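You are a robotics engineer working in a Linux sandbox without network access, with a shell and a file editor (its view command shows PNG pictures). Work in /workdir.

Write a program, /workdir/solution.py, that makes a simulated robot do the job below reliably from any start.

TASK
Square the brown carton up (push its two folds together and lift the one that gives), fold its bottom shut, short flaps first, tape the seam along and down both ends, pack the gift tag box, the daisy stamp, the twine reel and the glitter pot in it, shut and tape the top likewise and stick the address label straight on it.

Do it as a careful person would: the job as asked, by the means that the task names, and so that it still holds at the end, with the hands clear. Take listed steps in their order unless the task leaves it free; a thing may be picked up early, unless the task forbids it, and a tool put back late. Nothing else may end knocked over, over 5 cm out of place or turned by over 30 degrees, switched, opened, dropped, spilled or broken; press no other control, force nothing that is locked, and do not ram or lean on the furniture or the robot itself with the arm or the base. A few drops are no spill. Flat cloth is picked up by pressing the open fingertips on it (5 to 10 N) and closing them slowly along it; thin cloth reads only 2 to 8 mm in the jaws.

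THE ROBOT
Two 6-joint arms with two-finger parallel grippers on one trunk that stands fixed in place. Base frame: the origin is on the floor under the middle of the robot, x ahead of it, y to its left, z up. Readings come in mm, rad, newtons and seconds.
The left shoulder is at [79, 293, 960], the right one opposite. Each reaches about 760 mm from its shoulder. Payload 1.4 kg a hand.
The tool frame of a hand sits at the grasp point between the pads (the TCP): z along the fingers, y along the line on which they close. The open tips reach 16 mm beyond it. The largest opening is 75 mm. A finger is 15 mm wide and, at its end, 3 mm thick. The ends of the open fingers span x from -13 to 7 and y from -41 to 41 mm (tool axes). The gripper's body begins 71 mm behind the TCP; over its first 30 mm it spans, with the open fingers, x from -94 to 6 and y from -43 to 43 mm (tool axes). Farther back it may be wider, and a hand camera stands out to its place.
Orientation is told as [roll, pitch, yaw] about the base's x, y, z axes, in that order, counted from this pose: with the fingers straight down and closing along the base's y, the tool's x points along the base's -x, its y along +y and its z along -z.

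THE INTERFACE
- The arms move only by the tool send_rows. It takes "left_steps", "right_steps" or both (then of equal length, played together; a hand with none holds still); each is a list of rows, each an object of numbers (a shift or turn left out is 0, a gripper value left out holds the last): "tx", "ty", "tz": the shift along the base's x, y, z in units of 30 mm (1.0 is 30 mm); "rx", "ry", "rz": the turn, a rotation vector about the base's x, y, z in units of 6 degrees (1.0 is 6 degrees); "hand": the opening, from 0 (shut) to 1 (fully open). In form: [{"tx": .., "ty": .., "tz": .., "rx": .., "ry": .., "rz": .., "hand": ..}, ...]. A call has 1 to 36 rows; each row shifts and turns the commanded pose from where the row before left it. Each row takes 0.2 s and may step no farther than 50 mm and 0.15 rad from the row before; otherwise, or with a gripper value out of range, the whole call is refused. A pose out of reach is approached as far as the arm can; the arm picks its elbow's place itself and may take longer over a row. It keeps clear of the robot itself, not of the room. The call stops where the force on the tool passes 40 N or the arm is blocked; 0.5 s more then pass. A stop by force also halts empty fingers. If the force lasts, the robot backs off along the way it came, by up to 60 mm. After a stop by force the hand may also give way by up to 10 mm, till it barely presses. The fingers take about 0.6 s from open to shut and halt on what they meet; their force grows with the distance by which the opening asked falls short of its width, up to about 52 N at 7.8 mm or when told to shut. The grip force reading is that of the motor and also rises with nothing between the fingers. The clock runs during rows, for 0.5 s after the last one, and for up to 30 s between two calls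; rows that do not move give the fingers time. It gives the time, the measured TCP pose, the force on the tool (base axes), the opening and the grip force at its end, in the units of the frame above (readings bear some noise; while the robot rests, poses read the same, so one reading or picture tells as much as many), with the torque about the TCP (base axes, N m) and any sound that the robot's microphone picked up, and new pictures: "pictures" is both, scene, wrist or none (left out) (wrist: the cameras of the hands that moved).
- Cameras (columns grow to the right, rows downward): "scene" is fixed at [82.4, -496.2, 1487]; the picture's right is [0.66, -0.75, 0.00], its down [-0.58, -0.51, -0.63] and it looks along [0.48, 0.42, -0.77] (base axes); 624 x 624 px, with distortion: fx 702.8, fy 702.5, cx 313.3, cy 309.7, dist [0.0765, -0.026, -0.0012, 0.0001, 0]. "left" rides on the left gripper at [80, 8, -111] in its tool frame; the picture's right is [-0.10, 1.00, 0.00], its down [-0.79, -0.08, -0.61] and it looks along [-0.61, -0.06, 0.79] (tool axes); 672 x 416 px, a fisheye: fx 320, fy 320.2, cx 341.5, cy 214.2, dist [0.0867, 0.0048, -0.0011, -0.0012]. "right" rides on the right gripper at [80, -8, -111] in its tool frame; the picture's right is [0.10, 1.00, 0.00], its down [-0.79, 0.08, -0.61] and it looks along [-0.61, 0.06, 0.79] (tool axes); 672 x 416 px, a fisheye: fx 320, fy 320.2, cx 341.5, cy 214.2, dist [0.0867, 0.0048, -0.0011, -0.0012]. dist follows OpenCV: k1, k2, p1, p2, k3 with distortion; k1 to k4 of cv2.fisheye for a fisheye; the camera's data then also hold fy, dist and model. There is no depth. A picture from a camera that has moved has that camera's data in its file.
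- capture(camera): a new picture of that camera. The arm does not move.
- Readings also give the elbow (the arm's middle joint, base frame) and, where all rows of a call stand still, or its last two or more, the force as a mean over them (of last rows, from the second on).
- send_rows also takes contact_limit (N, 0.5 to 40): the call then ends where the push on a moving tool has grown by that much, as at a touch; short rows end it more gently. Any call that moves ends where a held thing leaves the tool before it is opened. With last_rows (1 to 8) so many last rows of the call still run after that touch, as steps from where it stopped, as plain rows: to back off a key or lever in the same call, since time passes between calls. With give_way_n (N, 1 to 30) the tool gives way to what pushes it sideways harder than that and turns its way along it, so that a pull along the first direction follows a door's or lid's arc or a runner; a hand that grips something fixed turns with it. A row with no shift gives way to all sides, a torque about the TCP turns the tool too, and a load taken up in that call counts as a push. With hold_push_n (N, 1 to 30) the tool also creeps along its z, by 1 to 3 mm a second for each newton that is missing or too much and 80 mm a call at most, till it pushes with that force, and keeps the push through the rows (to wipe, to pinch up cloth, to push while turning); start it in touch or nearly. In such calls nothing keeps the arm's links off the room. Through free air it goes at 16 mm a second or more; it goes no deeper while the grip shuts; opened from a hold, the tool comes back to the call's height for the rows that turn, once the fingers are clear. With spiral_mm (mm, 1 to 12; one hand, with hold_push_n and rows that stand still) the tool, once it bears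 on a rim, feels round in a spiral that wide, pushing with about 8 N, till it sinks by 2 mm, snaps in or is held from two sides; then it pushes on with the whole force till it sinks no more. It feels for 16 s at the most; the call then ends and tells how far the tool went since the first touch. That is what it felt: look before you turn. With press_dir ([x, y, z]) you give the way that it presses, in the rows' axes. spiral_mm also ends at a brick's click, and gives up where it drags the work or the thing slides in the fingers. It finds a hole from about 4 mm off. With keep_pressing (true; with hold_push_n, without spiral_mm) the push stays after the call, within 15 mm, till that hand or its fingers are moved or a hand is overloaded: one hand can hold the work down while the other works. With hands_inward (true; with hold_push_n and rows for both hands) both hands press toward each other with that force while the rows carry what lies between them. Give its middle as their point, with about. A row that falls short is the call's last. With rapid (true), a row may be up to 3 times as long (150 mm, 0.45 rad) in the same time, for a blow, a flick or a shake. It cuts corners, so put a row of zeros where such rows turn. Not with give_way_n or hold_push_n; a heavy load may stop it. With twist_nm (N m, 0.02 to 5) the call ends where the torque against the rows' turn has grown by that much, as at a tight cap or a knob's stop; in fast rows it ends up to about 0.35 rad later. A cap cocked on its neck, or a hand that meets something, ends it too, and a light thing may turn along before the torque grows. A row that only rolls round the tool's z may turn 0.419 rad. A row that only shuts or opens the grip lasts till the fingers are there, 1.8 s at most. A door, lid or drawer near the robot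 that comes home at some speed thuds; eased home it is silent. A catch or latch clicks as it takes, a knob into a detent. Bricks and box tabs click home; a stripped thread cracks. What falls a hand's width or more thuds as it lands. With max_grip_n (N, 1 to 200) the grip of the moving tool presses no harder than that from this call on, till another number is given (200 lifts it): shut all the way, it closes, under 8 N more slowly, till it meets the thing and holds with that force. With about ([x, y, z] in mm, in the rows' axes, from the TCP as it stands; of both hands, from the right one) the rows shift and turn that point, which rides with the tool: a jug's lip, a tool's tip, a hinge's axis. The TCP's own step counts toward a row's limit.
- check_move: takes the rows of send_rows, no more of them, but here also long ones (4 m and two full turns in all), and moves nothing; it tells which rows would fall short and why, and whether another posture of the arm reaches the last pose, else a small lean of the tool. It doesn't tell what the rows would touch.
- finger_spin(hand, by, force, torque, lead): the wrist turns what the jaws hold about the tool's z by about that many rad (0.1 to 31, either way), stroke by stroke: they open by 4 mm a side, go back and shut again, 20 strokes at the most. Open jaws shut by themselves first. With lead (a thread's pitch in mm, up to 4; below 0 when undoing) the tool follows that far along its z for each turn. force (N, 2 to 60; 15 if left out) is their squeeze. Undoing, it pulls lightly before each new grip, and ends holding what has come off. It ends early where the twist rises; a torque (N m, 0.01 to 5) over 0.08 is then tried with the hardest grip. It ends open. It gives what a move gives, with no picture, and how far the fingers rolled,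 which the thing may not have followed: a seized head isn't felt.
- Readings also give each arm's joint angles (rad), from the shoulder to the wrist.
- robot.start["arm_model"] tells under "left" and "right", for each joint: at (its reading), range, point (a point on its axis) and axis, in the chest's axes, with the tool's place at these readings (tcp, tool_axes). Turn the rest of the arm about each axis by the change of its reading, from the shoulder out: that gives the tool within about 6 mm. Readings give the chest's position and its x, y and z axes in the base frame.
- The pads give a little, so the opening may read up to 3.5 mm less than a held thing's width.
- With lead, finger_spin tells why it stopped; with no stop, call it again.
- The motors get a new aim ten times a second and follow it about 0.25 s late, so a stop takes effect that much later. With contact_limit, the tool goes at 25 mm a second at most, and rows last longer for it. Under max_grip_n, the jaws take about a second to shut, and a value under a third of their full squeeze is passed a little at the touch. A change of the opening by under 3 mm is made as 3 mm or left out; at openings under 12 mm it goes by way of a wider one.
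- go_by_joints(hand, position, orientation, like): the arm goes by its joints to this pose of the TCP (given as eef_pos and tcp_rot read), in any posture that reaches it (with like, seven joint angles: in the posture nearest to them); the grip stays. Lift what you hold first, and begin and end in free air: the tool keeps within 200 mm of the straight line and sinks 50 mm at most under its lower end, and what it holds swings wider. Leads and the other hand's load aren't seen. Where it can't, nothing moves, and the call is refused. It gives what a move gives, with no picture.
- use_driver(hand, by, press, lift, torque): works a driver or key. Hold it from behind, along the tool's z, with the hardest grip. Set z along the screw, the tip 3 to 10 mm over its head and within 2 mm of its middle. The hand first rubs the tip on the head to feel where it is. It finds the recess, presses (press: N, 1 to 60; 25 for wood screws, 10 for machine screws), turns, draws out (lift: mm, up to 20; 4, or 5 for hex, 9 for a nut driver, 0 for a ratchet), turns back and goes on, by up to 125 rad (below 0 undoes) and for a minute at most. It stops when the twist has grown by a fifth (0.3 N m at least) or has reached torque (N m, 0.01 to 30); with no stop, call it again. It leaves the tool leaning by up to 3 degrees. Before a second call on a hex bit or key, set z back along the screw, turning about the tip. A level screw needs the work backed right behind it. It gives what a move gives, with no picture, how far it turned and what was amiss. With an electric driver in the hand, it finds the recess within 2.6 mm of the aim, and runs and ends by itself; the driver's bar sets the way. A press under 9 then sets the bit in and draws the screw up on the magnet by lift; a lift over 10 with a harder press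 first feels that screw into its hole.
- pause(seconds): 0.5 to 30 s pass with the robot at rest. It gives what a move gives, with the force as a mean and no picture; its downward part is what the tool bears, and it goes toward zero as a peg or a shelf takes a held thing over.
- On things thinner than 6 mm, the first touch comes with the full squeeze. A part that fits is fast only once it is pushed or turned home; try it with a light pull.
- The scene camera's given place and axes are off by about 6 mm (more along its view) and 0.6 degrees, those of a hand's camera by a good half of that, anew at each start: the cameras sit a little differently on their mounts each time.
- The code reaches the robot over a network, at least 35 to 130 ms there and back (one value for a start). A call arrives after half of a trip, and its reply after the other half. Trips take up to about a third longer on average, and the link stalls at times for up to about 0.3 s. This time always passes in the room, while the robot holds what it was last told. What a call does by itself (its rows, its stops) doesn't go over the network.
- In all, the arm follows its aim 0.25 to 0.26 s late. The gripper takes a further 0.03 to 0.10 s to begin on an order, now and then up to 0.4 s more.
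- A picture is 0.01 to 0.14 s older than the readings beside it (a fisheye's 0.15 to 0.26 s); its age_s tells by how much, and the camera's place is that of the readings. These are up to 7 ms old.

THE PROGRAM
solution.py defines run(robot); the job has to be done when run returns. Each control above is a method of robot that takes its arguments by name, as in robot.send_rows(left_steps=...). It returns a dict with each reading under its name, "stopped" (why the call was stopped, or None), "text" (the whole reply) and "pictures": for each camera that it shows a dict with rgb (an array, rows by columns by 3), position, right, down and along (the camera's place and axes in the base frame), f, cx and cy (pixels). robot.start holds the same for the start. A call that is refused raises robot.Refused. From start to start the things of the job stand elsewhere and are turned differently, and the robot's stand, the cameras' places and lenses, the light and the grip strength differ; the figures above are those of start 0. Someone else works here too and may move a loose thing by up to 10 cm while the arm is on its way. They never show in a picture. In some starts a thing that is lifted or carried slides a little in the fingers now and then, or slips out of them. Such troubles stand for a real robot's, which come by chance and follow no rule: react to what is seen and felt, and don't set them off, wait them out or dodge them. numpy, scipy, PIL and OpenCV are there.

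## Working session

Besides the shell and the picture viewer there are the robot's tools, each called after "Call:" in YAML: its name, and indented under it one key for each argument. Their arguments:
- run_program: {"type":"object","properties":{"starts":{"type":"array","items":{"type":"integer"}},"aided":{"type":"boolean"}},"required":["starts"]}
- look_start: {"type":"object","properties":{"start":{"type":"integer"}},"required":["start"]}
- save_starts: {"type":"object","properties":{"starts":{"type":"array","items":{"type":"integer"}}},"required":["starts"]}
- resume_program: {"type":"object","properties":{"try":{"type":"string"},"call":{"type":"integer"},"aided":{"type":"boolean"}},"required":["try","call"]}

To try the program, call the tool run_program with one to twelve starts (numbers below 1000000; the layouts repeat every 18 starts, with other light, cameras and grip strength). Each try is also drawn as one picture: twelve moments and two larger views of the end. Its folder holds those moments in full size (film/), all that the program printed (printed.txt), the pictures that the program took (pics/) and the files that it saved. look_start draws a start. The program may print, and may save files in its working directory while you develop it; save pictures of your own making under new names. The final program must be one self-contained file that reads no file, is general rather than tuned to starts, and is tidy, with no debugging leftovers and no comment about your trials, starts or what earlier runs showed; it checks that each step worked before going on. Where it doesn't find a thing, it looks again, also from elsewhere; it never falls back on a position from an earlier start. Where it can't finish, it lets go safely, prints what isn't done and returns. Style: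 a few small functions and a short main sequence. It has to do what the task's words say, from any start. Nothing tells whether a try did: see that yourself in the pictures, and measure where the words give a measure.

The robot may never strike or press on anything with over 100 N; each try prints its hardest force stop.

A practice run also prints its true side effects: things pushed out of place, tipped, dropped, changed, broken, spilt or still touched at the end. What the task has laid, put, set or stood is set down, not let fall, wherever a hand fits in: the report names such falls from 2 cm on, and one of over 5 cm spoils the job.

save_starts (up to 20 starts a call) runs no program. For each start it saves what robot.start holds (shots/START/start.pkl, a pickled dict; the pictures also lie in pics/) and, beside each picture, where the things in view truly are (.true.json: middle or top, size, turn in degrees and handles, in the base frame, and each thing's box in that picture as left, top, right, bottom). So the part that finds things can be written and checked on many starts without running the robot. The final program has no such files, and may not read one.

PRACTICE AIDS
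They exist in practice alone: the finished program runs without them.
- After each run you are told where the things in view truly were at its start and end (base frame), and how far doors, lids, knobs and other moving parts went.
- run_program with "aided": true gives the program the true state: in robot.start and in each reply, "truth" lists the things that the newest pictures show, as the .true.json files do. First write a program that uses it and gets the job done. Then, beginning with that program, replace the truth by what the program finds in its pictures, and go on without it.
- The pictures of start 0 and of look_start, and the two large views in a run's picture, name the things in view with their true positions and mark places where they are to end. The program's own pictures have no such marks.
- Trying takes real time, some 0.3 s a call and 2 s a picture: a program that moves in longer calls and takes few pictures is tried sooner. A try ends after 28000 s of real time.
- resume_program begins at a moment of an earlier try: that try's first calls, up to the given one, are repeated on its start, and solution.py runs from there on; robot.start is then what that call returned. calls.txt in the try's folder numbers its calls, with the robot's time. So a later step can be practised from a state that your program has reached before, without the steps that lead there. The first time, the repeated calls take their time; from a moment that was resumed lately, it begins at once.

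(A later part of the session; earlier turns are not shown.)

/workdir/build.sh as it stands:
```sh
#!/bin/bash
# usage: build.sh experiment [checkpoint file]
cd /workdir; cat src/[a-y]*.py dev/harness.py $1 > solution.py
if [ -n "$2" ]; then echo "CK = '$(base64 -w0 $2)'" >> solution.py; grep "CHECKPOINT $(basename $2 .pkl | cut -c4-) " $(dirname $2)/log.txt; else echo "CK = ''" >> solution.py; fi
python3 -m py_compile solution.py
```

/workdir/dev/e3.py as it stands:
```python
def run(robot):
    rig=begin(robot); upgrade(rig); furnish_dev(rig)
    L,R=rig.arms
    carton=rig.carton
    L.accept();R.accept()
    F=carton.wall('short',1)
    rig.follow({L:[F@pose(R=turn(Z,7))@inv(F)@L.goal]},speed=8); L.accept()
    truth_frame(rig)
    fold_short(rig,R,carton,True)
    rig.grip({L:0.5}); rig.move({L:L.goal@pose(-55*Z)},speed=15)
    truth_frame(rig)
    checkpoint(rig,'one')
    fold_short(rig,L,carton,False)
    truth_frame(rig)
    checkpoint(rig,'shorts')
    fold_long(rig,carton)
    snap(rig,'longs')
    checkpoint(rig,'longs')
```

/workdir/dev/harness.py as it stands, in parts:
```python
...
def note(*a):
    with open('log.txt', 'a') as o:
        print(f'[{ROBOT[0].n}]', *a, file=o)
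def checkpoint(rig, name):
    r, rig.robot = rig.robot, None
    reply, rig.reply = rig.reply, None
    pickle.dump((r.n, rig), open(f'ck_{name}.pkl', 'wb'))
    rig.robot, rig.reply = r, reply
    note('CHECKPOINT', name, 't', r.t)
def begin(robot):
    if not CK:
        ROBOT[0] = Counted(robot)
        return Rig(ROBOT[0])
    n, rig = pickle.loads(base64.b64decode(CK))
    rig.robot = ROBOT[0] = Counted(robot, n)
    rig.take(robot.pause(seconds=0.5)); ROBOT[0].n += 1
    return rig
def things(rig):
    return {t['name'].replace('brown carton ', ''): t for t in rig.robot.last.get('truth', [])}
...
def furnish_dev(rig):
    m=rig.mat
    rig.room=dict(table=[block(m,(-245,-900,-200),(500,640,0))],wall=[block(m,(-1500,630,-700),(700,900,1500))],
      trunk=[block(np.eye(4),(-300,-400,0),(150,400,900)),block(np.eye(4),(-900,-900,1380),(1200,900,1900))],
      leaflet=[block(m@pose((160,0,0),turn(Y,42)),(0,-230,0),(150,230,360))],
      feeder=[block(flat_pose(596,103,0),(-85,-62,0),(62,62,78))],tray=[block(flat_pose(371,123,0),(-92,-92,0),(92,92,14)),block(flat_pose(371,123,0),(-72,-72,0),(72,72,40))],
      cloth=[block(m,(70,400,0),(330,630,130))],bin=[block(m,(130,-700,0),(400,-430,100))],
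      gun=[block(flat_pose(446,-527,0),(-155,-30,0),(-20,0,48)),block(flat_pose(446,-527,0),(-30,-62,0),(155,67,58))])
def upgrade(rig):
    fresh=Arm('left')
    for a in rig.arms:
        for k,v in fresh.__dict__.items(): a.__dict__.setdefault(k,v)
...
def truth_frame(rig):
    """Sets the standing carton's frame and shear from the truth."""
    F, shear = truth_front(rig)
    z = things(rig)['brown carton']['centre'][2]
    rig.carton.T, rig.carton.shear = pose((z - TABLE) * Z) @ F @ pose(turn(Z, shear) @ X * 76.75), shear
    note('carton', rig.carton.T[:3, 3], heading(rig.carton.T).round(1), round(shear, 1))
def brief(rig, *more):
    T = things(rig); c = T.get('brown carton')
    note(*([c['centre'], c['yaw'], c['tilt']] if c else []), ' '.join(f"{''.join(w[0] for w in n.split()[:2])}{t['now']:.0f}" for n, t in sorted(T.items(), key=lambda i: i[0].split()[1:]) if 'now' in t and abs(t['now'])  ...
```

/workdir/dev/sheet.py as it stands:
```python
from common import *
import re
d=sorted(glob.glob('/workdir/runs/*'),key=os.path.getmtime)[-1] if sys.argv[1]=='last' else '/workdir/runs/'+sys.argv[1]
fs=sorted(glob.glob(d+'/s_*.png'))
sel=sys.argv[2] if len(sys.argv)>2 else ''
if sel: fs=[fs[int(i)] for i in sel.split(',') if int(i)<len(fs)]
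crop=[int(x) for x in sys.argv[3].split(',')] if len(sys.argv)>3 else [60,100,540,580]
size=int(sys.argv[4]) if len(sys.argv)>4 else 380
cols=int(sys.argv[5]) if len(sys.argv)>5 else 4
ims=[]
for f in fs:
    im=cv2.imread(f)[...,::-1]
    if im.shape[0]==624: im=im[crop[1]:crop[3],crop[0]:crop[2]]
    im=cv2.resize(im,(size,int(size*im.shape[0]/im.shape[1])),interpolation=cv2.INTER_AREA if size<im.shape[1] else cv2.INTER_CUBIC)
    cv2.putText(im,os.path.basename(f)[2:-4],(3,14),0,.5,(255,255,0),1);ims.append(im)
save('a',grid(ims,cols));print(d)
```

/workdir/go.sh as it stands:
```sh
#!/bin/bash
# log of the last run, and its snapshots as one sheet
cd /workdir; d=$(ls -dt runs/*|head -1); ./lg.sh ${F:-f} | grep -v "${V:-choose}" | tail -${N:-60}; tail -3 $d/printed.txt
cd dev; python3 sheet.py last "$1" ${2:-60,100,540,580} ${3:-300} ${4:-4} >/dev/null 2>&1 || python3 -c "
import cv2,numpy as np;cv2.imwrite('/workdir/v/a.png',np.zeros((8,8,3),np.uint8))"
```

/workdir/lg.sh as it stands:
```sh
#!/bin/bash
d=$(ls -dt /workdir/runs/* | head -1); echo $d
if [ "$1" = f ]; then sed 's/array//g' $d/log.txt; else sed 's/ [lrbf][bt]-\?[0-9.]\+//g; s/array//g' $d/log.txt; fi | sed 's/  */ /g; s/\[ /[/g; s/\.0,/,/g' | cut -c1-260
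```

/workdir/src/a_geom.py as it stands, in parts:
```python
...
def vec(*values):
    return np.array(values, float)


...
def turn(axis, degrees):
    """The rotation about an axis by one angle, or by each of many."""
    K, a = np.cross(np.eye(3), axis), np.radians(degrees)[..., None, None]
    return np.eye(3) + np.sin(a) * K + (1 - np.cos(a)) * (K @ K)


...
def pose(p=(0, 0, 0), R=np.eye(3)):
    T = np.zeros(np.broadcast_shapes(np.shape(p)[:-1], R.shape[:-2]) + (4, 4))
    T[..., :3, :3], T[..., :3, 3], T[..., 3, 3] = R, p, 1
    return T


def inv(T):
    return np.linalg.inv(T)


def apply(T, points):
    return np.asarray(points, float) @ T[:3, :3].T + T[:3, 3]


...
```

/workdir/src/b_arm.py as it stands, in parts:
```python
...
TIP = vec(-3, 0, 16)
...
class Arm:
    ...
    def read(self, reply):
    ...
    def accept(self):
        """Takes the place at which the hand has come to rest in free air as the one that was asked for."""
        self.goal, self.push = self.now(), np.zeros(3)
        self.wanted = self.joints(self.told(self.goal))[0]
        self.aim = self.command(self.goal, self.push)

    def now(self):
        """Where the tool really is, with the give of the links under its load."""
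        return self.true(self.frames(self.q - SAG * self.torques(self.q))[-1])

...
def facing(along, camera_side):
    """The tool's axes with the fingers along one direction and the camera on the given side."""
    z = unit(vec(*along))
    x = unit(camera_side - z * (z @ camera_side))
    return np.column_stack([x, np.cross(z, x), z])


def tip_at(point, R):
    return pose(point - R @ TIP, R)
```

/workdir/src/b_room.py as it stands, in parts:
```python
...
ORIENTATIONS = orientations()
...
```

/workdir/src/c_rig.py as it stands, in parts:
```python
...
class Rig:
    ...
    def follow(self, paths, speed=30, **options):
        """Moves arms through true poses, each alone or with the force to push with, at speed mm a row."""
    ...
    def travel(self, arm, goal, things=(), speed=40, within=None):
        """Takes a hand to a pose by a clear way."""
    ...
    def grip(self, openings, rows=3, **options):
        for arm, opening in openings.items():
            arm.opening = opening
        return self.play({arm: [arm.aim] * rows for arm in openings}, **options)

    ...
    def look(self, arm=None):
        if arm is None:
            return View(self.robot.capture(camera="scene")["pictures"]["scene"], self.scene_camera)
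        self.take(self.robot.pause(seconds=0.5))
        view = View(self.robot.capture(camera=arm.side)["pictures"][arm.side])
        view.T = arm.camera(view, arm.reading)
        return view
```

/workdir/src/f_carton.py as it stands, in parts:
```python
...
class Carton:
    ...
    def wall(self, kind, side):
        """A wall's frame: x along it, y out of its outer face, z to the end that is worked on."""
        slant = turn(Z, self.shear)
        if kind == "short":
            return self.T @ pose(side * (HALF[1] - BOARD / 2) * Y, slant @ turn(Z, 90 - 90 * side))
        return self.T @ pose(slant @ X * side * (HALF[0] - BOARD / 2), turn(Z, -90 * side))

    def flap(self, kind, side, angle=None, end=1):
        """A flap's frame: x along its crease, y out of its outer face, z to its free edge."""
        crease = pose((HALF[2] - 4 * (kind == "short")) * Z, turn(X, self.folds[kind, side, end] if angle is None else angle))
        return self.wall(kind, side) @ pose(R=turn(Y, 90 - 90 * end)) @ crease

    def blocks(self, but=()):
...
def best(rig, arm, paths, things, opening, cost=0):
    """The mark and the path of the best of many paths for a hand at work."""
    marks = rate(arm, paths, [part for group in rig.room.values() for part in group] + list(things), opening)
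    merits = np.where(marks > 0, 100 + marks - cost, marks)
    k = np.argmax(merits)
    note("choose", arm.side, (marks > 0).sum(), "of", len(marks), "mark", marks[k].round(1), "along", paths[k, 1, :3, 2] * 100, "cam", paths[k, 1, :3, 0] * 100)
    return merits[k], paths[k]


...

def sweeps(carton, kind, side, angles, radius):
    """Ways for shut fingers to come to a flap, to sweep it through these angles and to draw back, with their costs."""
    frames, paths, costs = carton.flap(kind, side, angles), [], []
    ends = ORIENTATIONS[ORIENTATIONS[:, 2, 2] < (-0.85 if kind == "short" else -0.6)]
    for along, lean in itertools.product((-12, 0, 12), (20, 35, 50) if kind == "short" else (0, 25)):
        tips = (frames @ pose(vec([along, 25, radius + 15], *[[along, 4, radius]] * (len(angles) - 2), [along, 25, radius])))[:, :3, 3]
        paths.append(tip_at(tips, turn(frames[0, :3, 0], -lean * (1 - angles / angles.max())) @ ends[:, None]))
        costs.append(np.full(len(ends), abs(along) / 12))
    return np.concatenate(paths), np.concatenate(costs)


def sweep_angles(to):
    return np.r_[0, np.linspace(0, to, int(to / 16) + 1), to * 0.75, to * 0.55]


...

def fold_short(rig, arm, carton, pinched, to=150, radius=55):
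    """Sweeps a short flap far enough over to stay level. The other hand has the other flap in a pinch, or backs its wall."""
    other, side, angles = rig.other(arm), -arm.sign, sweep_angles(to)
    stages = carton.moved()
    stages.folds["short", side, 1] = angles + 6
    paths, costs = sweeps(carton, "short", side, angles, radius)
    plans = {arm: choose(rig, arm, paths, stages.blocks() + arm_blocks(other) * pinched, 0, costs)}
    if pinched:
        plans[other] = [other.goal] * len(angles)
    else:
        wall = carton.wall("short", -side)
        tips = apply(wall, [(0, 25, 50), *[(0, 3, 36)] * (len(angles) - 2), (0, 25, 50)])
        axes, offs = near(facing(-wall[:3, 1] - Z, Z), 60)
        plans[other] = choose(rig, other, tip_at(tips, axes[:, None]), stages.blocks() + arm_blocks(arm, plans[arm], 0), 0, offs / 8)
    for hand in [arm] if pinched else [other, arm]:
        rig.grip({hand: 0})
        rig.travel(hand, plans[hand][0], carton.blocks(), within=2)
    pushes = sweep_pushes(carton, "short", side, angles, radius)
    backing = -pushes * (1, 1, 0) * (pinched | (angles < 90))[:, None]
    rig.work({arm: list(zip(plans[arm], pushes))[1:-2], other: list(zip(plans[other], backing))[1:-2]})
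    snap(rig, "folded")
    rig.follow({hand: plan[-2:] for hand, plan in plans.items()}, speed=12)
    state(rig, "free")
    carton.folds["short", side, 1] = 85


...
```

Call:
resume_program:
  try: "runs/040_start16"
  call: 106
  aided: true

```text
start 16: the program ran to its end; ended at 189 s after 20 calls; force stops 0; side effects: carton left bottom is still touched; carton right bottom is still touched; carton front bottom is still touched; picture: runs/044_start16/film.png
truly, at the start (base frame, mm): brown carton middle [425.0, -140.0, 742.0], turned -90.0 degrees; gift tag box middle [422.0, 160.0, 758.0], turned -90.0 degrees; brown carton inside top [380.0, -140.0, 818.0], turned -90.0 degrees; daisy stamp middle [338.0, 83.0, 756.0], turned -90.0 degrees; twine reel middle [338.0, 167.0, 761.0], turned -90.0 degrees; glitter pot middle [422.0, 75.0, 761.0], turned -90.0 degrees; address label middle [579.0, 105.0, 815.0], turned -90.0 degrees; brown carton left bottom flap middle [340.0, -110.0, 748.0], turned to 0.0 degrees (shut 90.0, open 0.0); brown carton front bottom flap middle [336.0, -140.0, 742.0], turned to 0.0 degrees (shut 90.0, open 0.0); picking tray middle [380.0, 125.0, 746.0], turned -90.0 degrees; brown carton left wall middle [425.0, -110.0, 748.0], turned to 2.0 degrees (shut 90.0, open 0.0); brown carton back bottom flap middle [336.0, -290.0, 751.0], turned to 0.0 degrees (shut 90.0, open 0.0); brown carton left top flap middle [510.0, -110.0, 748.0], turned to 0.0 degrees (shut 90.0, open 0.0); brown carton back wall middle [425.0, -290.0, 751.0], turned to 178.0 degrees (shut 90.0, open 0.0); brown carton front top flap middle [514.0, -140.0, 742.0], turned to 0.0 degrees (shut 90.0, open 0.0); brown carton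 right bottom flap middle [340.0, -320.0, 744.0], turned to -0.0 degrees (shut 90.0, open 0.0)
truly, at the end (base frame, mm): brown carton middle [327.0, -116.0, 866.0], turned -57.0 degrees; gift tag box middle [422.0, 160.0, 758.0], turned -90.0 degrees; brown carton inside top [392.0, -74.0, 911.0], turned -57.0 degrees; daisy stamp middle [338.0, 83.0, 756.0], turned -90.0 degrees; twine reel middle [338.0, 167.0, 761.0], turned -90.0 degrees; glitter pot middle [422.0, 75.0, 761.0], turned -90.0 degrees; address label middle [579.0, 105.0, 815.0], turned -90.0 degrees; brown carton left bottom flap middle [346.0, -18.0, 951.0], turned to 0.8 degrees (shut 90.0, open 0.0); brown carton right bottom flap middle [460.0, -191.0, 951.0], turned to 9.9 degrees (shut 90.0, open 0.0); brown carton front bottom flap middle [327.0, -116.0, 955.0], turned to -0.4 degrees (shut 90.0, open 0.0); brown carton left wall middle [347.0, -18.0, 866.0], turned to 62.5 degrees (shut 90.0, open 0.0); brown carton right wall middle [461.0, -198.0, 866.0], turned to 62.5 degrees (shut 90.0, open 0.0); brown carton back bottom flap middle [481.0, -99.0, 955.0], turned to -2.4 degrees (shut 90.0, open 0.0); brown carton back wall middle [480.0, -100.0, 867.0], turned to 117.5 degrees (shut 90.0, open 0.0); brown carton left top flap middle [346.0, -17.0, 782.0], turned to -1.3 degrees (shut 90.0, open 0.0); brown carton right top flap middle [461.0, -197.0, 782.0], turned to 1.1 degrees (shut 90.0, open 0.0)
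truly, parts that move: brown carton left bottom flap turns from 90 (shut) to 0 (open) degrees: 0 at the start, 0 to 0.8 on the way, 0.8 at the end; brown carton front bottom flap turns from 90 (shut) to 0 (open) degrees: 0 at the start, -0.4 to 0 on the way, -0.4 at the end; brown carton left wall turns from 90 (shut) to 0 (open) degrees: 2 at the start, 2 to 88.3 on the way, 62.5 at the end; brown carton back bottom flap turns from 90 (shut) to 0 (open) degrees: 0 at the start, -2.4 to 0 on the way, -2.4 at the end; brown carton left top flap turns from 90 (shut) to 0 (open) degrees: 0 at the start, -1.4 to 0 on the way, -1.3 at the end; brown carton back wall turns from 90 (shut) to 0 (open) degrees: 178 at the start, 91.7 to 178 on the way, 117.5 at the end; brown carton front top flap turns from 90 (shut) to 0 (open) degrees: 0 at the start, 0 to 0.8 on the way, 0.8 at the end; brown carton right bottom flap turns from 90 (shut) to 0 (open) degrees: -0 at the start, -0.1 to 10 on the way, 9.9 at the end
```

```bash
cd /workdir; V="pair\|OUT OF\|s[23]" ./go.sh "" 60,150,400,490 400 4
```

```text
/workdir/runs/044_start16
[109] carton [352.4 -125.9 866. ] 7.0 -1.7
[109] choose right 14 of 5832 mark 1.4 along [2.3 49.1 -87.1] cam [-0.6 -87.1 -49.1]
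[112] CHECKPOINT at t 179.0
[113] [285, -131, 866.0] -83.0 90 rb4 lw88 1.25 [366.5 -231.5 969.3] [2. -1.8 0.4] [-3.9 7.5 -0.8]
[114] [285, -131, 866.0] -83.0 90 rb8 lw88 1.5 [366.5 -226. 968.4] [5.2 -2.5 2.4] [-1. 2.3 1.6]
[115] [288, -130, 866.0] -81.0 90 rb10 lw87 1.75 [365.6 -223.4 968.7] [3.8 -3.8 2.1] [-4.4 9.9 -1.4]
[116] [310, -125, 866.0] -69.0 90 rb9 lw74 2.0 [365. -218.2 968.4] [2.7 -3.5 0.6] [-3.6 8.1 -1.3]
[118] [321, -122, 866.0] -62.0 90 rb10 lw68 2.25 [366. -211.6 967. ] [4.2 -4.2 1.8] [1.2 -0.1 3.3]
[119] [323, -121, 866.0] -61.0 90 rb10 lw66 2.5 [369.6 -209. 967. ] [4. -4.6 2.9] [-0.2 4.4 2. ]
[121] [325, -120, 866.0] -60.0 90 rb10 lw65 2.75 [373.2 -207.2 967. ] [4.8 -5.1 4.9] [-0.2 2.9 1.4]
[122] [326, -118, 866.0] -59.0 90 rb10 lw64 3.0 [376.8 -205.2 966.9] [4.9 -4.9 3.7] [-3.5 7.6 -0.1]
[124] [327, -118, 866.0] -58.0 90 rb10 bb-2 lw64 3.25 [378.5 -203.8 967.2] [2.6 -6.7 6.2] [-0.1 3.7 1.7]
[125] [327, -116, 866.0] -57.0 90 rb10 bb-2 lw62 3.5 [381. -201. 966.7] [5.7 -4.7 6.9] [1.5 0.6 3.5]
```

View /workdir/v/a.png

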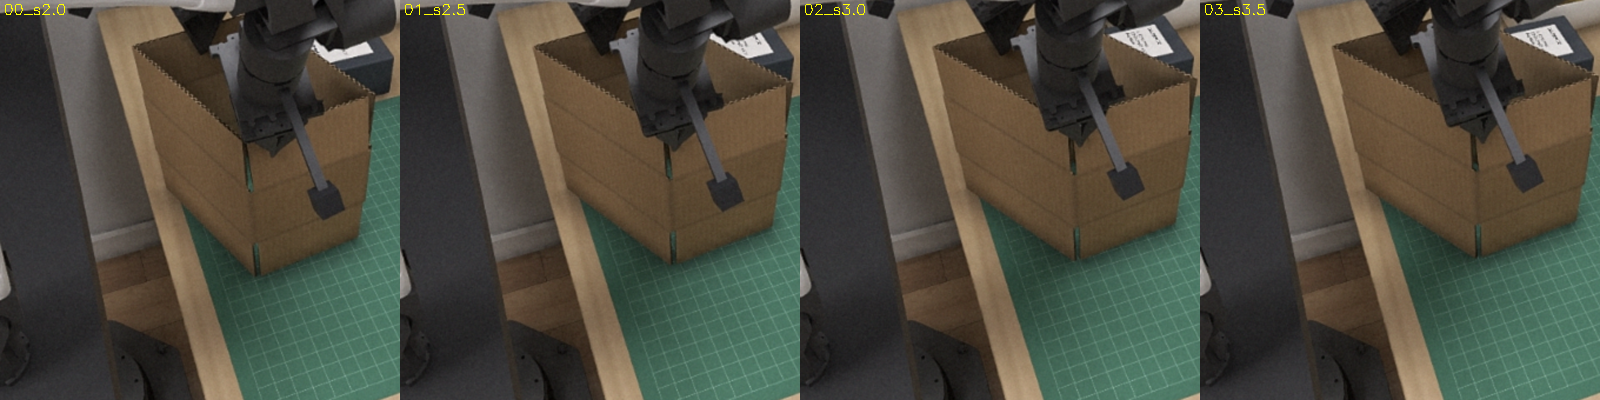

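```bash
cd /workdir; cat > dev/e5.py <<'E'

def run(robot):
    rig=begin(robot); upgrade(rig); furnish_dev(rig)
    L,R=rig.arms
    L.accept();R.accept()
    rig.grip({L:0,R:0})
    spot=vec(400,-230,750)
    for name,along,cam in (('end',(0,0,-1),X),('flatcorner',(0,.64,-.77),-Y),('outer',(0,.64,-.77),X),('backcorner',(0,.5,-.87),Y),('back',(0,.88,-.47),Y)):
        A=facing(along,cam)
        rig.travel(R,tip_at(spot+40*Z,A))
        rig.follow({R:[tip_at(spot+5*Z,A),(tip_at(spot,A),-6*Z)]},speed=6)
        c0=things(rig)['brown carton']['centre'] if things(rig) else None
        p0=apply(R.now(),TIP)
        out=[]
        for dx in (25,0):
            rig.follow({R:[(tip_at(spot+dx*X,A),-6*Z+(2 if dx else -2)*X)]},speed=5)
            rig.look(); T=things(rig)['brown carton']
            out+=[apply(R.now(),TIP)-p0,R.force,T['centre'][:2],T['yaw']]
        note(name,p0,*out)
        rig.follow({R:[tip_at(spot+40*Z,A)]},speed=10); R.accept()
E
./build.sh dev/e5.py runs/012_start16/ck_cal.pkl; cd dev; sed -i 's/^    def pause(s,seconds).*/&\n    def capture(s,camera): raise SystemExit("capture")/' fake.py
```

```text
[56] CHECKPOINT cal t 74.8
```

Call:
resume_program:
  try: "runs/012_start16"
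  call: 56
  aided: true

```text
start 16: the program ran to its end; ended at 147 s after 39 calls; force stops 0; side effects: carton back is still touched; picture: runs/045_start16/film.png
truly, at the start (base frame, mm): brown carton middle [425.0, -140.0, 742.0], turned -90.0 degrees; gift tag box middle [422.0, 160.0, 758.0], turned -90.0 degrees; brown carton inside top [380.0, -140.0, 818.0], turned -90.0 degrees; daisy stamp middle [338.0, 83.0, 756.0], turned -90.0 degrees; twine reel middle [338.0, 167.0, 761.0], turned -90.0 degrees; glitter pot middle [422.0, 75.0, 761.0], turned -90.0 degrees; address label middle [579.0, 105.0, 815.0], turned -90.0 degrees; brown carton left bottom flap middle [340.0, -110.0, 748.0], turned to 0.0 degrees (shut 90.0, open 0.0); brown carton front bottom flap middle [336.0, -140.0, 742.0], turned to 0.0 degrees (shut 90.0, open 0.0); picking tray middle [380.0, 125.0, 746.0], turned -90.0 degrees; brown carton left wall middle [425.0, -110.0, 748.0], turned to 2.0 degrees (shut 90.0, open 0.0); brown carton back bottom flap middle [336.0, -290.0, 751.0], turned to 0.0 degrees (shut 90.0, open 0.0); brown carton left top flap middle [510.0, -110.0, 748.0], turned to 0.0 degrees (shut 90.0, open 0.0); brown carton back wall middle [425.0, -290.0, 751.0], turned to 178.0 degrees (shut 90.0, open 0.0); brown carton front top flap middle [514.0, -140.0, 742.0], turned to 0.0 degrees (shut 90.0, open 0.0); brown carton right bottom flap middle [340.0, -320.0, 744.0], turned to -0.0 degrees (shut 90.0, open 0.0)
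truly, at the end (base frame, mm): brown carton middle [431.0, -140.0, 745.0], turned -90.0 degrees; gift tag box middle [422.0, 160.0, 758.0], turned -90.0 degrees; brown carton inside top [386.0, -142.0, 822.0], turned -90.0 degrees; daisy stamp middle [338.0, 83.0, 756.0], turned -90.0 degrees; twine reel middle [338.0, 167.0, 761.0], turned -90.0 degrees; glitter pot middle [422.0, 75.0, 761.0], turned -90.0 degrees; address label middle [579.0, 105.0, 815.0], turned -90.0 degrees; brown carton back wall middle [430.0, -290.0, 749.0], turned to 178.0 degrees (shut 90.0, open 0.0); brown carton back bottom flap middle [341.0, -289.0, 749.0], turned to 0.0 degrees (shut 90.0, open 0.0); brown carton right bottom flap middle [345.0, -319.0, 742.0], turned to 0.0 degrees (shut 90.0, open 0.0); brown carton back top flap middle [519.0, -290.0, 749.0], turned to 0.0 degrees (shut 90.0, open 0.0); brown carton front bottom flap middle [342.0, -139.0, 745.0], turned to 0.1 degrees (shut 90.0, open 0.0); brown carton left wall middle [431.0, -110.0, 753.0], turned to 2.0 degrees (shut 90.0, open 0.0); brown carton front top flap middle [520.0, -140.0, 745.0], turned to 0.1 degrees (shut 90.0, open 0.0); brown carton left bottom flap middle [346.0, -109.0, 753.0], turned to 0.0 degrees (shut 90.0, open 0.0); brown carton left top flap middle [516.0, -110.0, 753.0], turned to 0.0 degrees (shut 90.0, open 0.0)
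truly, parts that move: brown carton left bottom flap turns from 90 (shut) to 0 (open) degrees: 0 at the start, 0 to 0 on the way, 0 at the end; brown carton front bottom flap turns from 90 (shut) to 0 (open) degrees: 0 at the start, 0 to 0.1 on the way, 0.1 at the end; brown carton left wall turns from 90 (shut) to 0 (open) degrees: 2 at the start, 2 to 2 on the way, 2 at the end; brown carton back bottom flap turns from 90 (shut) to 0 (open) degrees: 0 at the start, 0 to 0 on the way, 0 at the end; brown carton left top flap turns from 90 (shut) to 0 (open) degrees: 0 at the start, 0 to 0 on the way, 0 at the end; brown carton back wall turns from 90 (shut) to 0 (open) degrees: 178 at the start, 178 to 178 on the way, 178 at the end; brown carton front top flap turns from 90 (shut) to 0 (open) degrees: 0 at the start, 0 to 0.1 on the way, 0.1 at the end; brown carton right bottom flap turns from 90 (shut) to 0 (open) degrees: -0 at the start, -0 to -0 on the way, 0 at the end
```

```bash
cd /workdir; ./go.sh
```

```text
/workdir/runs/045_start16
[58] OUT OF REACH right -0.9507438903176837 [409.3 -227.9 796.4] [0.2 0.4 0.5 0.7 0. -3. ]
[60] OUT OF REACH right -0.9506577671062262 [414.6 -228.3 764.6] [0.2 0.5 0.5 0.6 0. -3. ]
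[61] OUT OF REACH right -0.9653220791343973 [439.3 -233.1 750.4] [0.2 0.6 0.4 0.6 0. -3. ]
[63] OUT OF REACH right -0.9534264865768844 [429.8 -230.9 753.2] [0.2 0.6 0.4 0.6 0. -3. ]
[65] end [386.4 -229.9 830. ] [24.3 4.5 0.5] [-3.7 -0.7 0.8] [425, -140.0] -90.0 [-30.4 0.5 -6. ] [0.2 -1. 0.1] [425, -140.0] -90.0
[65] OUT OF REACH right -0.938920270064203 [414.8 -228.9 805.8] [0.2 0.4 0.5 0.7 0. -3. ]
[72] flatcorner [400.3 -230.7 759.3] [2.2 0.6 -0.6] [-9.1 -2.1 12.6] [426, -140.0] -90.0 [1.4 0.2 0.5] [3.6 -2. 10.8] [426, -140.0] -90.0
[73] OUT OF REACH right -0.8715622727482923 [415.8 -237.6 803.9] [-0.1 0.5 0.5 0.7 0.7 2.9]
[75] OUT OF REACH right -0.8893212114135336 [402.5 -245.1 740.8] [-0.1 0.7 0.5 0.6 0.6 2.9]
[76] OUT OF REACH right -0.9014976565867507 [439.7 -244.9 744.3] [-0.1 0.8 0.4 0.6 0.6 3. ]
[78] OUT OF REACH right -0.8919011422085137 [432.3 -246.5 747.5] [-0.1 0.7 0.4 0.6 0.6 3. ]
[80] outer [393.5 -202.9 817.3] [35.5 -3.7 2.1] [-4.3 0.7 1.3] [426, -140.0] -90.0 [-13.7 0.9 -3.1] [4.9 -1.5 -2.3] [426, -140.0] -90.0
[80] OUT OF REACH right -0.8736199402131679 [391.6 -242.4 754.4] [-0.1 0.7 0.5 0.6 0.6 2.9]
[87] backcorner [399.3 -230.7 755. ] [14.2 2.2 -0.9] [-7.9 -0.2 9.8] [439, -138.0] -89.0 [12.5 0.7 0.6] [6. 0.1 5.4] [439, -138.0] -90.0
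[94] back [407.4 -230.6 804.5] [12.8 -1.8 3.7] [-13.4 -2.2 31.9] [431, -140.0] -90.0 [-0.9 0.5 0.2] [-5.6 0.3 31.1] [431, -140.0] -90.0
```

```bash
cd /workdir; cat > dev/e5.py <<'E'

def run(robot):
    rig=begin(robot); upgrade(rig); furnish_dev(rig)
    L,R=rig.arms
    carton=rig.carton
    L.accept();R.accept()
    hold=L.goal
    rig.follow({R:[pose((0,-25,15))@R.goal]},speed=10); R.accept()
    for name,along,cam,rad,out in (('flatcorner',(0,.64,-.77),Y,62,8),('backcorner',(0,.85,-.53),-Y,62,5),('outer',(0,.64,-.77),-X,62,5),('flatedge',(0,.0,-1),Y,62,12),('outeredge',(0,.1,-1),-X,62,7),('backedge',(0,.4,-.9),-Y,60,16)):
        truth_frame(rig)
        W=carton.flap('short',-1,0)
        A=facing(W[:3,:3]@turn(Z,180)@vec(*along),W[:3,:3]@turn(Z,180)@cam)
        at=lambda a,dx=0,more=0: tip_at(apply(carton.flap('short',-1,a),(dx,out+more,rad)),A)
        rig.travel(R,at(0,0,22),carton.blocks(),within=2)
        p=-W[:3,1]*2.5
        rig.follow({R:[at(0),(at(9),p)],L:[hold,(hold,-p)]},speed=4)
        brief(rig,name,'pushed',apply(R.now(),TIP))
        rig.follow({R:[(at(9,20),p)]},speed=4)
        brief(rig,name,'aside',apply(R.now(),TIP))
        rig.follow({R:[(at(9,0),p)]},speed=4)
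        brief(rig,name,'back',apply(R.now(),TIP))
        rig.follow({R:[at(0,0,22)],L:[hold]},speed=8); R.accept()
E
./build.sh dev/e5.py runs/044_start16/ck_at.pkl
```

```text
[112] CHECKPOINT at t 179.0
```

Call:
resume_program:
  try: "runs/044_start16"
  call: 112
  aided: true

```text
start 16: the program ran to its end; ended at 293 s after 65 calls; force stops 0; side effects: carton left bottom is still touched; picture: runs/046_start16/film.png
truly, at the start (base frame, mm): brown carton middle [425.0, -140.0, 742.0], turned -90.0 degrees; gift tag box middle [422.0, 160.0, 758.0], turned -90.0 degrees; brown carton inside top [380.0, -140.0, 818.0], turned -90.0 degrees; daisy stamp middle [338.0, 83.0, 756.0], turned -90.0 degrees; twine reel middle [338.0, 167.0, 761.0], turned -90.0 degrees; glitter pot middle [422.0, 75.0, 761.0], turned -90.0 degrees; address label middle [579.0, 105.0, 815.0], turned -90.0 degrees; brown carton left bottom flap middle [340.0, -110.0, 748.0], turned to 0.0 degrees (shut 90.0, open 0.0); brown carton front bottom flap middle [336.0, -140.0, 742.0], turned to 0.0 degrees (shut 90.0, open 0.0); picking tray middle [380.0, 125.0, 746.0], turned -90.0 degrees; brown carton left wall middle [425.0, -110.0, 748.0], turned to 2.0 degrees (shut 90.0, open 0.0); brown carton back bottom flap middle [336.0, -290.0, 751.0], turned to 0.0 degrees (shut 90.0, open 0.0); brown carton left top flap middle [510.0, -110.0, 748.0], turned to 0.0 degrees (shut 90.0, open 0.0); brown carton back wall middle [425.0, -290.0, 751.0], turned to 178.0 degrees (shut 90.0, open 0.0); brown carton front top flap middle [514.0, -140.0, 742.0], turned to 0.0 degrees (shut 90.0, open 0.0); brown carton right bottom flap middle [340.0, -320.0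, 744.0], turned to -0.0 degrees (shut 90.0, open 0.0)
truly, at the end (base frame, mm): brown carton middle [328.0, -119.0, 872.0], turned -59.0 degrees; gift tag box middle [422.0, 160.0, 758.0], turned -90.0 degrees; brown carton inside top [393.0, -77.0, 915.0], turned -59.0 degrees; daisy stamp middle [338.0, 83.0, 756.0], turned -90.0 degrees; twine reel middle [338.0, 167.0, 761.0], turned -90.0 degrees; glitter pot middle [422.0, 75.0, 761.0], turned -90.0 degrees; address label middle [579.0, 105.0, 815.0], turned -90.0 degrees; brown carton left bottom flap middle [349.0, -15.0, 951.0], turned to 4.6 degrees (shut 90.0, open 0.0); brown carton right bottom flap middle [458.0, -194.0, 963.0], turned to 1.4 degrees (shut 90.0, open 0.0); brown carton left wall middle [350.0, -17.0, 866.0], turned to 66.1 degrees (shut 90.0, open 0.0); brown carton front bottom flap middle [328.0, -114.0, 961.0], turned to 0.5 degrees (shut 90.0, open 0.0); brown carton right wall middle [459.0, -200.0, 878.0], turned to 66.1 degrees (shut 90.0, open 0.0); brown carton back bottom flap middle [479.0, -93.0, 961.0], turned to -0.4 degrees (shut 90.0, open 0.0); brown carton back wall middle [480.0, -98.0, 872.0], turned to 113.9 degrees (shut 90.0, open 0.0); brown carton left top flap middle [351.0, -21.0, 781.0], turned to -1.2 degrees (shut 90.0, open 0.0); brown carton right top flap middle [460.0, -204.0, 793.0], turned to 1.0 degrees (shut 90.0, open 0.0)
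truly, parts that move: brown carton left bottom flap turns from 90 (shut) to 0 (open) degrees: 0 at the start, -1.7 to 4.6 on the way, 4.6 at the end; brown carton front bottom flap turns from 90 (shut) to 0 (open) degrees: 0 at the start, 0 to 0.5 on the way, 0.5 at the end; brown carton left wall turns from 90 (shut) to 0 (open) degrees: 2 at the start, 2 to 88.3 on the way, 66.1 at the end; brown carton back bottom flap turns from 90 (shut) to 0 (open) degrees: 0 at the start, -0.5 to 0 on the way, -0.4 at the end; brown carton left top flap turns from 90 (shut) to 0 (open) degrees: 0 at the start, -1.4 to 0 on the way, -1.2 at the end; brown carton back wall turns from 90 (shut) to 0 (open) degrees: 178 at the start, 91.7 to 178 on the way, 113.9 at the end; brown carton front top flap turns from 90 (shut) to 0 (open) degrees: 0 at the start, 0 to 0.8 on the way, 0.1 at the end; brown carton right bottom flap turns from 90 (shut) to 0 (open) degrees: -0 at the start, -0.1 to 8.2 on the way, 1.4 at the end
```

```bash
cd /workdir; ./go.sh
```

```text
[130] OUT OF REACH right -0.3119567200843154 [385. -270.4 986.6] [-0.3 0.5 -0.1 1.8 0.9 -2.2]
[131] OUT OF REACH right -0.22627755987858067 [382.4 -246.7 986.5] [-0.2 0.4 -0.1 1.7 1. -2.1]
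[133] [325, -120, 866.0] -60.0 90 rb4 lw66 backcorner pushed [370.8 -210. 970.7]
[133] OUT OF REACH right -0.18372138348044742 [380.2 -232.1 989.8] [-0.2 0.4 -0. 1.7 1. -2.1]
[134] [325, -122, 866.0] -60.0 90 lw66 backcorner aside [352.5 -211.8 970.4]
[134] OUT OF REACH right -0.1995331857541096 [383.7 -229.2 988.3] [-0.2 0.4 -0.1 1.7 1. -2.1]
[135] [330, -124, 866.0] -58.0 90 lw64 backcorner back [365.6 -206.8 973.1]
[135] OUT OF REACH right -0.3119567200843141 [388.3 -271.3 984.1] [-0.3 0.5 -0.1 1.8 0.9 -2.2]
[137] carton [398.4 -118.2 866. ] 32.0 -26.2
[137] OUT OF REACH right -0.5215570746594489 [465.8 -246.1 992.2] [-0.1 1.1 -1.3 2. 0.7 -0.4]
[138] OUT OF REACH right -0.5186484802800009 [465.1 -243.5 987. ] [-0.1 1.1 -1.3 2. 0.7 -0.3]
[139] OUT OF REACH right -0.5186484802800653 [465.1 -243.5 987. ] [-0.1 1.1 -1.3 2. 0.7 -0.3]
[140] OUT OF REACH right -0.5186484802801319 [465.1 -243.5 987. ] [-0.1 1.1 -1.3 2. 0.7 -0.3]
[141] OUT OF REACH right -0.5186484802801292 [465.1 -243.5 987. ] [-0.1 1.1 -1.3 2. 0.7 -0.3]
[142] OUT OF REACH right -0.48835548369359727 [467.8 -222.8 989.2] [-0.1 1.1 -1.3 2. 0.7 -0.2]
[143] [332, -124, 866.0] -57.0 90 rb5 lw63 outer pushed [444. -203.1 971.2]
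[143] OUT OF REACH right -0.3244632573926649 [462. -203.6 998.4] [-0. 1. -1. 1.8 0.8 -0.2]
[144] [335, -123, 866.0] -55.0 90 rb5 lw61 outer aside [425. -203.9 968.8]
[144] OUT OF REACH right -0.39260337922660327 [465.1 -201.1 994.7] [-0. 1. -1.1 1.9 0.8 -0.2]
[145] [341, -123, 866.0] -52.0 89 rb3 lw58 outer back [440.1 -200.5 972.2]
[145] OUT OF REACH right -0.5186484802800657 [465.6 -247. 986.6] [-0.1 1.1 -1.3 2. 0.7 -0.3]
[147] carton [408.3 -116.8 866. ] 38.0 -31.9
[147] OUT OF REACH right -0.2768386127242568 [487.3 -230.8 988.3] [0.1 0.8 -0.9 1.8 0. 1.5]
[148] OUT OF REACH right -0.27683861272425814 [487.3 -230.8 988.3] [0.1 0.8 -0.9 1.8 0. 1.5]
[149] OUT OF REACH right -0.27683861272425814 [487.3 -230.8 988.3] [0.1 0.8 -0.9 1.8 0. 1.5]
[150] OUT OF REACH right -0.2768386127242588 [487.3 -230.8 988.3] [0.1 0.8 -0.9 1.8 0. 1.5]
[151] OUT OF REACH right -0.27683861272425725 [487.3 -230.8 988.3] [0.1 0.8 -0.9 1.8 0. 1.5]
[152] OUT OF REACH right -0.28136065823876155 [481.8 -185.8 991.7] [0.1 0.8 -1. 1.8 0.1 1.6]
[153] [340, -123, 866.0] -52.0 89 lw58 flatedge pushed [468. -233.7 958.5]
[153] OUT OF REACH right -0.23869459559922923 [478.3 -186.3 996.3] [0.1 0.8 -0.9 1.7 0.1 1.6]
[154] [340, -123, 866.0] -52.0 89 lw58 flatedge aside [448.9 -235.1 962. ]
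[154] OUT OF REACH right -0.28136065823876066 [482.1 -187.8 991.8] [0.1 0.8 -1. 1.8 0.1 1.6]
[155] [340, -123, 866.0] -52.0 89 lw58 flatedge back [468. -235.1 964.7]
[155] OUT OF REACH right -0.26737846790844566 [483.9 -200.3 991.3] [0.1 0.8 -0.9 1.8 0.1 1.5]
[157] carton [400.3 -118.4 868. ] 33.0 -26.6
[157] OUT OF REACH right -0.4455763136340378 [460.4 -238.9 985.9] [0.1 1. -1.3 1.9 0.1 -0. ]
[158] OUT OF REACH right -0.44557631363397254 [460.2 -238.9 988.5] [0.1 1. -1.3 1.9 0.1 -0. ]
[159] OUT OF REACH right -0.44557631363390726 [460.3 -238.9 987.4] [0.1 1. -1.3 1.9 0.1 -0. ]
[160] OUT OF REACH right -0.44557631363397254 [460.2 -238.9 988.1] [0.1 1. -1.3 1.9 0.1 -0. ]
[161] OUT OF REACH right -0.4455763136339721 [460. -238.9 990.6] [0.1 1. -1.3 1.9 0.1 -0. ]
[162] OUT OF REACH right -0.44072777937689445 [457.6 -218.3 989.5] [0.2 1. -1.3 1.9 0.1 -0. ]
[164] [333, -125, 869.0] -57.0 90 rb4 lw64 outeredge pushed [440.4 -207.7 949.4]
[164] OUT OF REACH right -0.44758958375194435 [450.4 -194.9 1000.2] [0.2 1. -1.3 1.9 0.2 0. ]
[165] [333, -124, 869.0] -57.0 90 rb3 lw64 outeredge aside [436.2 -207. 957.1]
[165] OUT OF REACH right -0.4475895837520074 [451.5 -196.6 992.8] [0.2 1. -1.3 1.9 0.2 0. ]
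[166] [335, -124, 868.0] -55.0 90 rb3 lw62 outeredge back [440.6 -205.9 955.8]
[166] OUT OF REACH right -0.4455763136339723 [460.8 -242. 985.9] [0.1 1. -1.3 1.9 0.1 -0. ]
[168] carton [401.2 -115.6 869. ] 34.0 -27.0
[168] OUT OF REACH right -0.25467360029387565 [480.1 -250.2 986.8] [0. 0.8 -0.8 1.7 0.4 -1.7]
[169] OUT OF REACH right -0.25467360029387676 [480.1 -250.2 986.8] [0. 0.8 -0.8 1.7 0.4 -1.7]
[170] OUT OF REACH right -0.25467360029387387 [480.1 -250.2 986.8] [0. 0.8 -0.8 1.7 0.4 -1.7]
[171] OUT OF REACH right -0.2546736002938772 [480.1 -250.2 986.8] [0. 0.8 -0.8 1.7 0.4 -1.7]
[172] OUT OF REACH right -0.2546736002938743 [480.1 -250.2 986.8] [0. 0.8 -0.8 1.7 0.4 -1.7]
[173] OUT OF REACH right -0.2187335933634973 [477. -225.9 986.6] [0.1 0.7 -0.8 1.7 0.4 -1.6]
[174] [333, -124, 869.0] -57.0 90 lw64 backedge pushed [457. -236.5 967.1]
[174] OUT OF REACH right -0.18517160213050032 [470.1 -203. 994.4] [0.1 0.7 -0.7 1.7 0.5 -1.6]
[175] [333, -124, 869.0] -57.0 90 lw64 backedge aside [434. -240.4 969.4]
[175] OUT OF REACH right -0.2154607835754816 [473.1 -203.1 990.1] [0.1 0.7 -0.8 1.7 0.5 -1.6]
[176] [333, -124, 869.0] -57.0 90 lw64 backedge back [451.6 -237. 970.1]
[176] OUT OF REACH right -0.2546736002938772 [480.1 -250.9 986.6] [0. 0.8 -0.8 1.7 0.4 -1.7]
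```

```bash
cd /workdir; grep -v "OUT OF" runs/046_start16/log.txt | head -8 | cut -c1-150; sed -i 's/V:-choose/V:-choose\\|pair\\|OUT OF/' go.sh; sed -i 's#\./lg.sh \${F:-f} |#grep -c "OUT OF" $d/log.txt; &#' go.sh; cat go.sh
```

```text
[115] carton [ 352.4 -126.   866. ] 7.0 -1.8
[121] [286.0, -131.0, 866.0] -83.0 90 rb7 lw88 flatcorner pushed [ 366.  -229.3  975.7]
[122] [286.0, -131.0, 866.0] -83.0 90 rb8 lw88 flatcorner aside [ 347.2 -229.8  976.2]
[123] [286.0, -131.0, 866.0] -83.0 90 rb7 lw88 flatcorner back [ 365.6 -228.9  977. ]
[125] carton [ 353.4 -126.2  866. ] 7.0 -1.9
[133] [325.0, -120.0, 866.0] -60.0 90 rb4 lw66 backcorner pushed [ 370.8 -210.   970.7]
[134] [325.0, -122.0, 866.0] -60.0 90 lw66 backcorner aside [ 352.5 -211.8  970.4]
[135] [330.0, -124.0, 866.0] -58.0 90 lw64 backcorner back [ 365.6 -206.8  973.1]
#!/bin/bash
# log of the last run, and its snapshots as one sheet
cd /workdir; d=$(ls -dt runs/*|head -1); grep -c "OUT OF" $d/log.txt; ./lg.sh ${F:-f} | grep -v "${V:-choose\|pair\|OUT OF}" | tail -${N:-60}; tail -3 $d/printed.txt
cd dev; python3 sheet.py last "$1" ${2:-60,100,540,580} ${3:-300} ${4:-4} >/dev/null 2>&1 || python3 -c "
import cv2,numpy as np;cv2.imwrite('/workdir/v/a.png',np.zeros((8,8,3),np.uint8))"
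```

```bash
cd /workdir; python3 - <<'E'
s=open('src/b_arm.py').read()
s+='''

def touch(points, normals, R):
    """Poses in which the end of the shut fingers lies on surfaces, and how steeply the fingers' sides rise from them."""
    x, y, z = np.moveaxis(np.einsum("...ij,...i->...j", R, normals), -1, 0)
    corner = np.stack([10 * np.tanh(5 * x), 3 * np.tanh(5 * y), 0 * z], -1)
    return tip_at(points + np.einsum("...ij,...j->...i", R, corner), R), -z - 0.75 * np.maximum(x, 0) - 0.2 * np.abs(y)
'''
open('src/b_arm.py','w').write(s)
s=open('src/f_carton.py').read()
i=s.index('def sweeps(');j=s.index('def sweep_angles(')
s=s[:i]+'''def sweeps(carton, kind, side, angles, radius):
    """Ways for shut fingers to come to a flap, to sweep it through these angles and to draw back, with their costs."""
    frames, paths, costs = carton.flap(kind, side, angles), [], []
    ends = ORIENTATIONS[ORIENTATIONS[:, 2, 2] < (-0.8 if kind == "short" else -0.6)]
    for along, lean in itertools.product((-25, 0, 25) if kind == "short" else (0,), (0, 20, 35, 50)):
        points = (frames @ pose(vec([along, 22, radius + 15], *[[along, 2, radius]] * (len(angles) - 2), [along, 22, radius])))[:, :3, 3]
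        path, slopes = touch(points, frames[:, :3, 1], turn(frames[0, :3, 0], -lean * (1 - angles / angles.max())) @ ends[:, None])
        paths.append(path)
        costs.append(abs(along) / 8 + 40 * np.maximum(0.25 - slopes[:, 1:4], 0).max(1) + 10 * np.maximum(0.1 - slopes, 0).max(1))
    return np.concatenate(paths), np.concatenate(costs)


'''+s[j:]
s=s.replace('''stages.folds["short", side, 1] = angles + 6''','''stages.folds["short", side, 1] = angles + 2''')
s=s.replace("to=150, radius=55","to=150, radius=58")
s=s.replace('''    note("choose", arm.side, (marks > 0).sum(), "of", len(marks), "mark", marks[k].round(1),''','''    note("choose", arm.side, (marks > 0).sum(), "of", len(marks), "mark", marks[k].round(1), "cost", np.round(100 + marks[k] - merits[k], 1),''')
open('src/f_carton.py','w').write(s)
s=open('dev/e3.py').read()
s=s.replace('''    rig.follow({L:[F@pose(R=turn(Z,7))@inv(F)@L.goal]},speed=8); L.accept()
''','''    rig.follow({L:[F@pose(R=turn(Z,7))@inv(F)@L.goal]},speed=8); L.accept()
    truth_frame(rig)
    rig.follow({L:[carton.flap('short',1,15)@inv(carton.flap('short',1,0))@L.goal]},speed=8); L.accept()
    carton.folds['short',1,1]=15
''').replace("    truth_frame(rig)\n    checkpoint(rig,'one')","    carton.folds['short',1,1]=4\n    truth_frame(rig)\n    checkpoint(rig,'one')")
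open('dev/e3.py','w').write(s)
E
./build.sh dev/e3.py runs/040_start16/ck_square.pkl; cd dev; python3 fake.py
```

```text
[106] CHECKPOINT square t 168.2
OUT OF REACH left -0.17938197258488753 [345.2 -38.7 961.6] [-0.9  1.  -1.1  1.7  0.4 -1. ]
   reachable 2060 of 7776
   along [ 25.3  65.2 -71.5] cam [  6.  -74.8 -66.1] gaps [35.  12.2 15.4 14.9 12.3  6.3 11.5  8.2  1.4 -0.9 -3.   2.6 -4. ] block 29 [136.  76. 143.] ball 41 [ 343.2 -193.4 1089.4]
   along [ 25.3  65.2 -71.5] cam [-19.2 -69.1 -69.7] gaps [35.6 12.5 15.7 14.8  9.5  8.   8.9 13.4  9.2  3.7 -3.9 10.  -4.5] block 29 [136.  76. 143.] ball 41 [ 364.8 -198.7 1092.2]
   along [ 25.1  49.1 -83.4] cam [-19.4 -81.9 -54. ] gaps [35.6 12.5 15.7 14.8 14.7  9.8  4.8  3.7 -1.8 -5.1 -3.9 -0.2 -0.2] block 29 [136.  76. 143.] ball 51 [ 364.7 -230.6 1099. ]
choose right 0 of 7776 mark -0.0 cost 100.0 along [  0.4 -17.4 -98.5] cam [-50.1 -85.2  14.8]
TROUBLE the right hand cannot get at its work
robot time 3.3000000000000003 cpu 1.8222942352294922 bad 1
```

```bash
cd /workdir; python3 - <<'E'
s=open('src/f_carton.py').read()
s=s.replace('''    backing = -pushes * (1, 1, 0) * (pinched | (angles < 90))[:, None]
''','''    backing = -pushes * (1, 1, 0) * (pinched | (angles < 90))[:, None] + pinched * (2 * carton.wall("short", side)[:3, 1] - 6 * Z)
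''')
s=s.replace('''carton.folds["short", side, 1] = 85''','''carton.folds["short", side, 1] = 0.62 * to - 6''')
open('src/f_carton.py','w').write(s)
s=open('dev/e3.py').read()
s=s.replace('''    rig.follow({L:[carton.flap('short',1,15)@inv(carton.flap('short',1,0))@L.goal]},speed=8); L.accept()
    carton.folds['short',1,1]=15
    truth_frame(rig)
''','').replace("    carton.folds['short',1,1]=4\n","").replace("carton,True)","carton,True,140)").replace("carton,False)","carton,False,105)")
open('dev/e3.py','w').write(s)
E
./build.sh dev/e3.py runs/040_start16/ck_square.pkl; cd dev; python3 fake.py
```

```text
[106] CHECKPOINT square t 168.2
choose right 41 of 7776 mark 3.1 cost 0.0 along [ 27.   86.  -43.3] cam [-45.  -28.5 -84.6]
choose left 403 of 7776 mark 6.6 cost 0.0 along [ -0.5 -90.6 -42.3] cam [ -0.5  42.3 -90.6]
choose right 149 of 398 mark 4.3 cost 0.0 along [  0.9  70.7 -70.7] cam [ 0.9 70.7 70.7]
pair left 18 of 5952 1.7
pair right 1145 of 5952 6.4
pair merit -1 None
pair left 447 of 5952 6.2
pair right 321 of 5952 4.0
pair merit 95.83289253376962 [('l', array([ 76.3, -30. , -57.2]), array([ 41.5, -31.8, -85.2]), array([59.7, 66.7, 44.6])), ('r', array([ -4.5,  73. , -68.2]), array([  8.5,  73.7, -67. ]), array([-98.4,   8.5,  15.6]))]
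OUT OF REACH right -0.14069484500907636 [ 467.2 -143.1 1009.6] [ 0.1  0.9 -0.9  1.6  0.8  0.2]
robot time 94.30000000000003 cpu 6.852725505828857 bad 1
```

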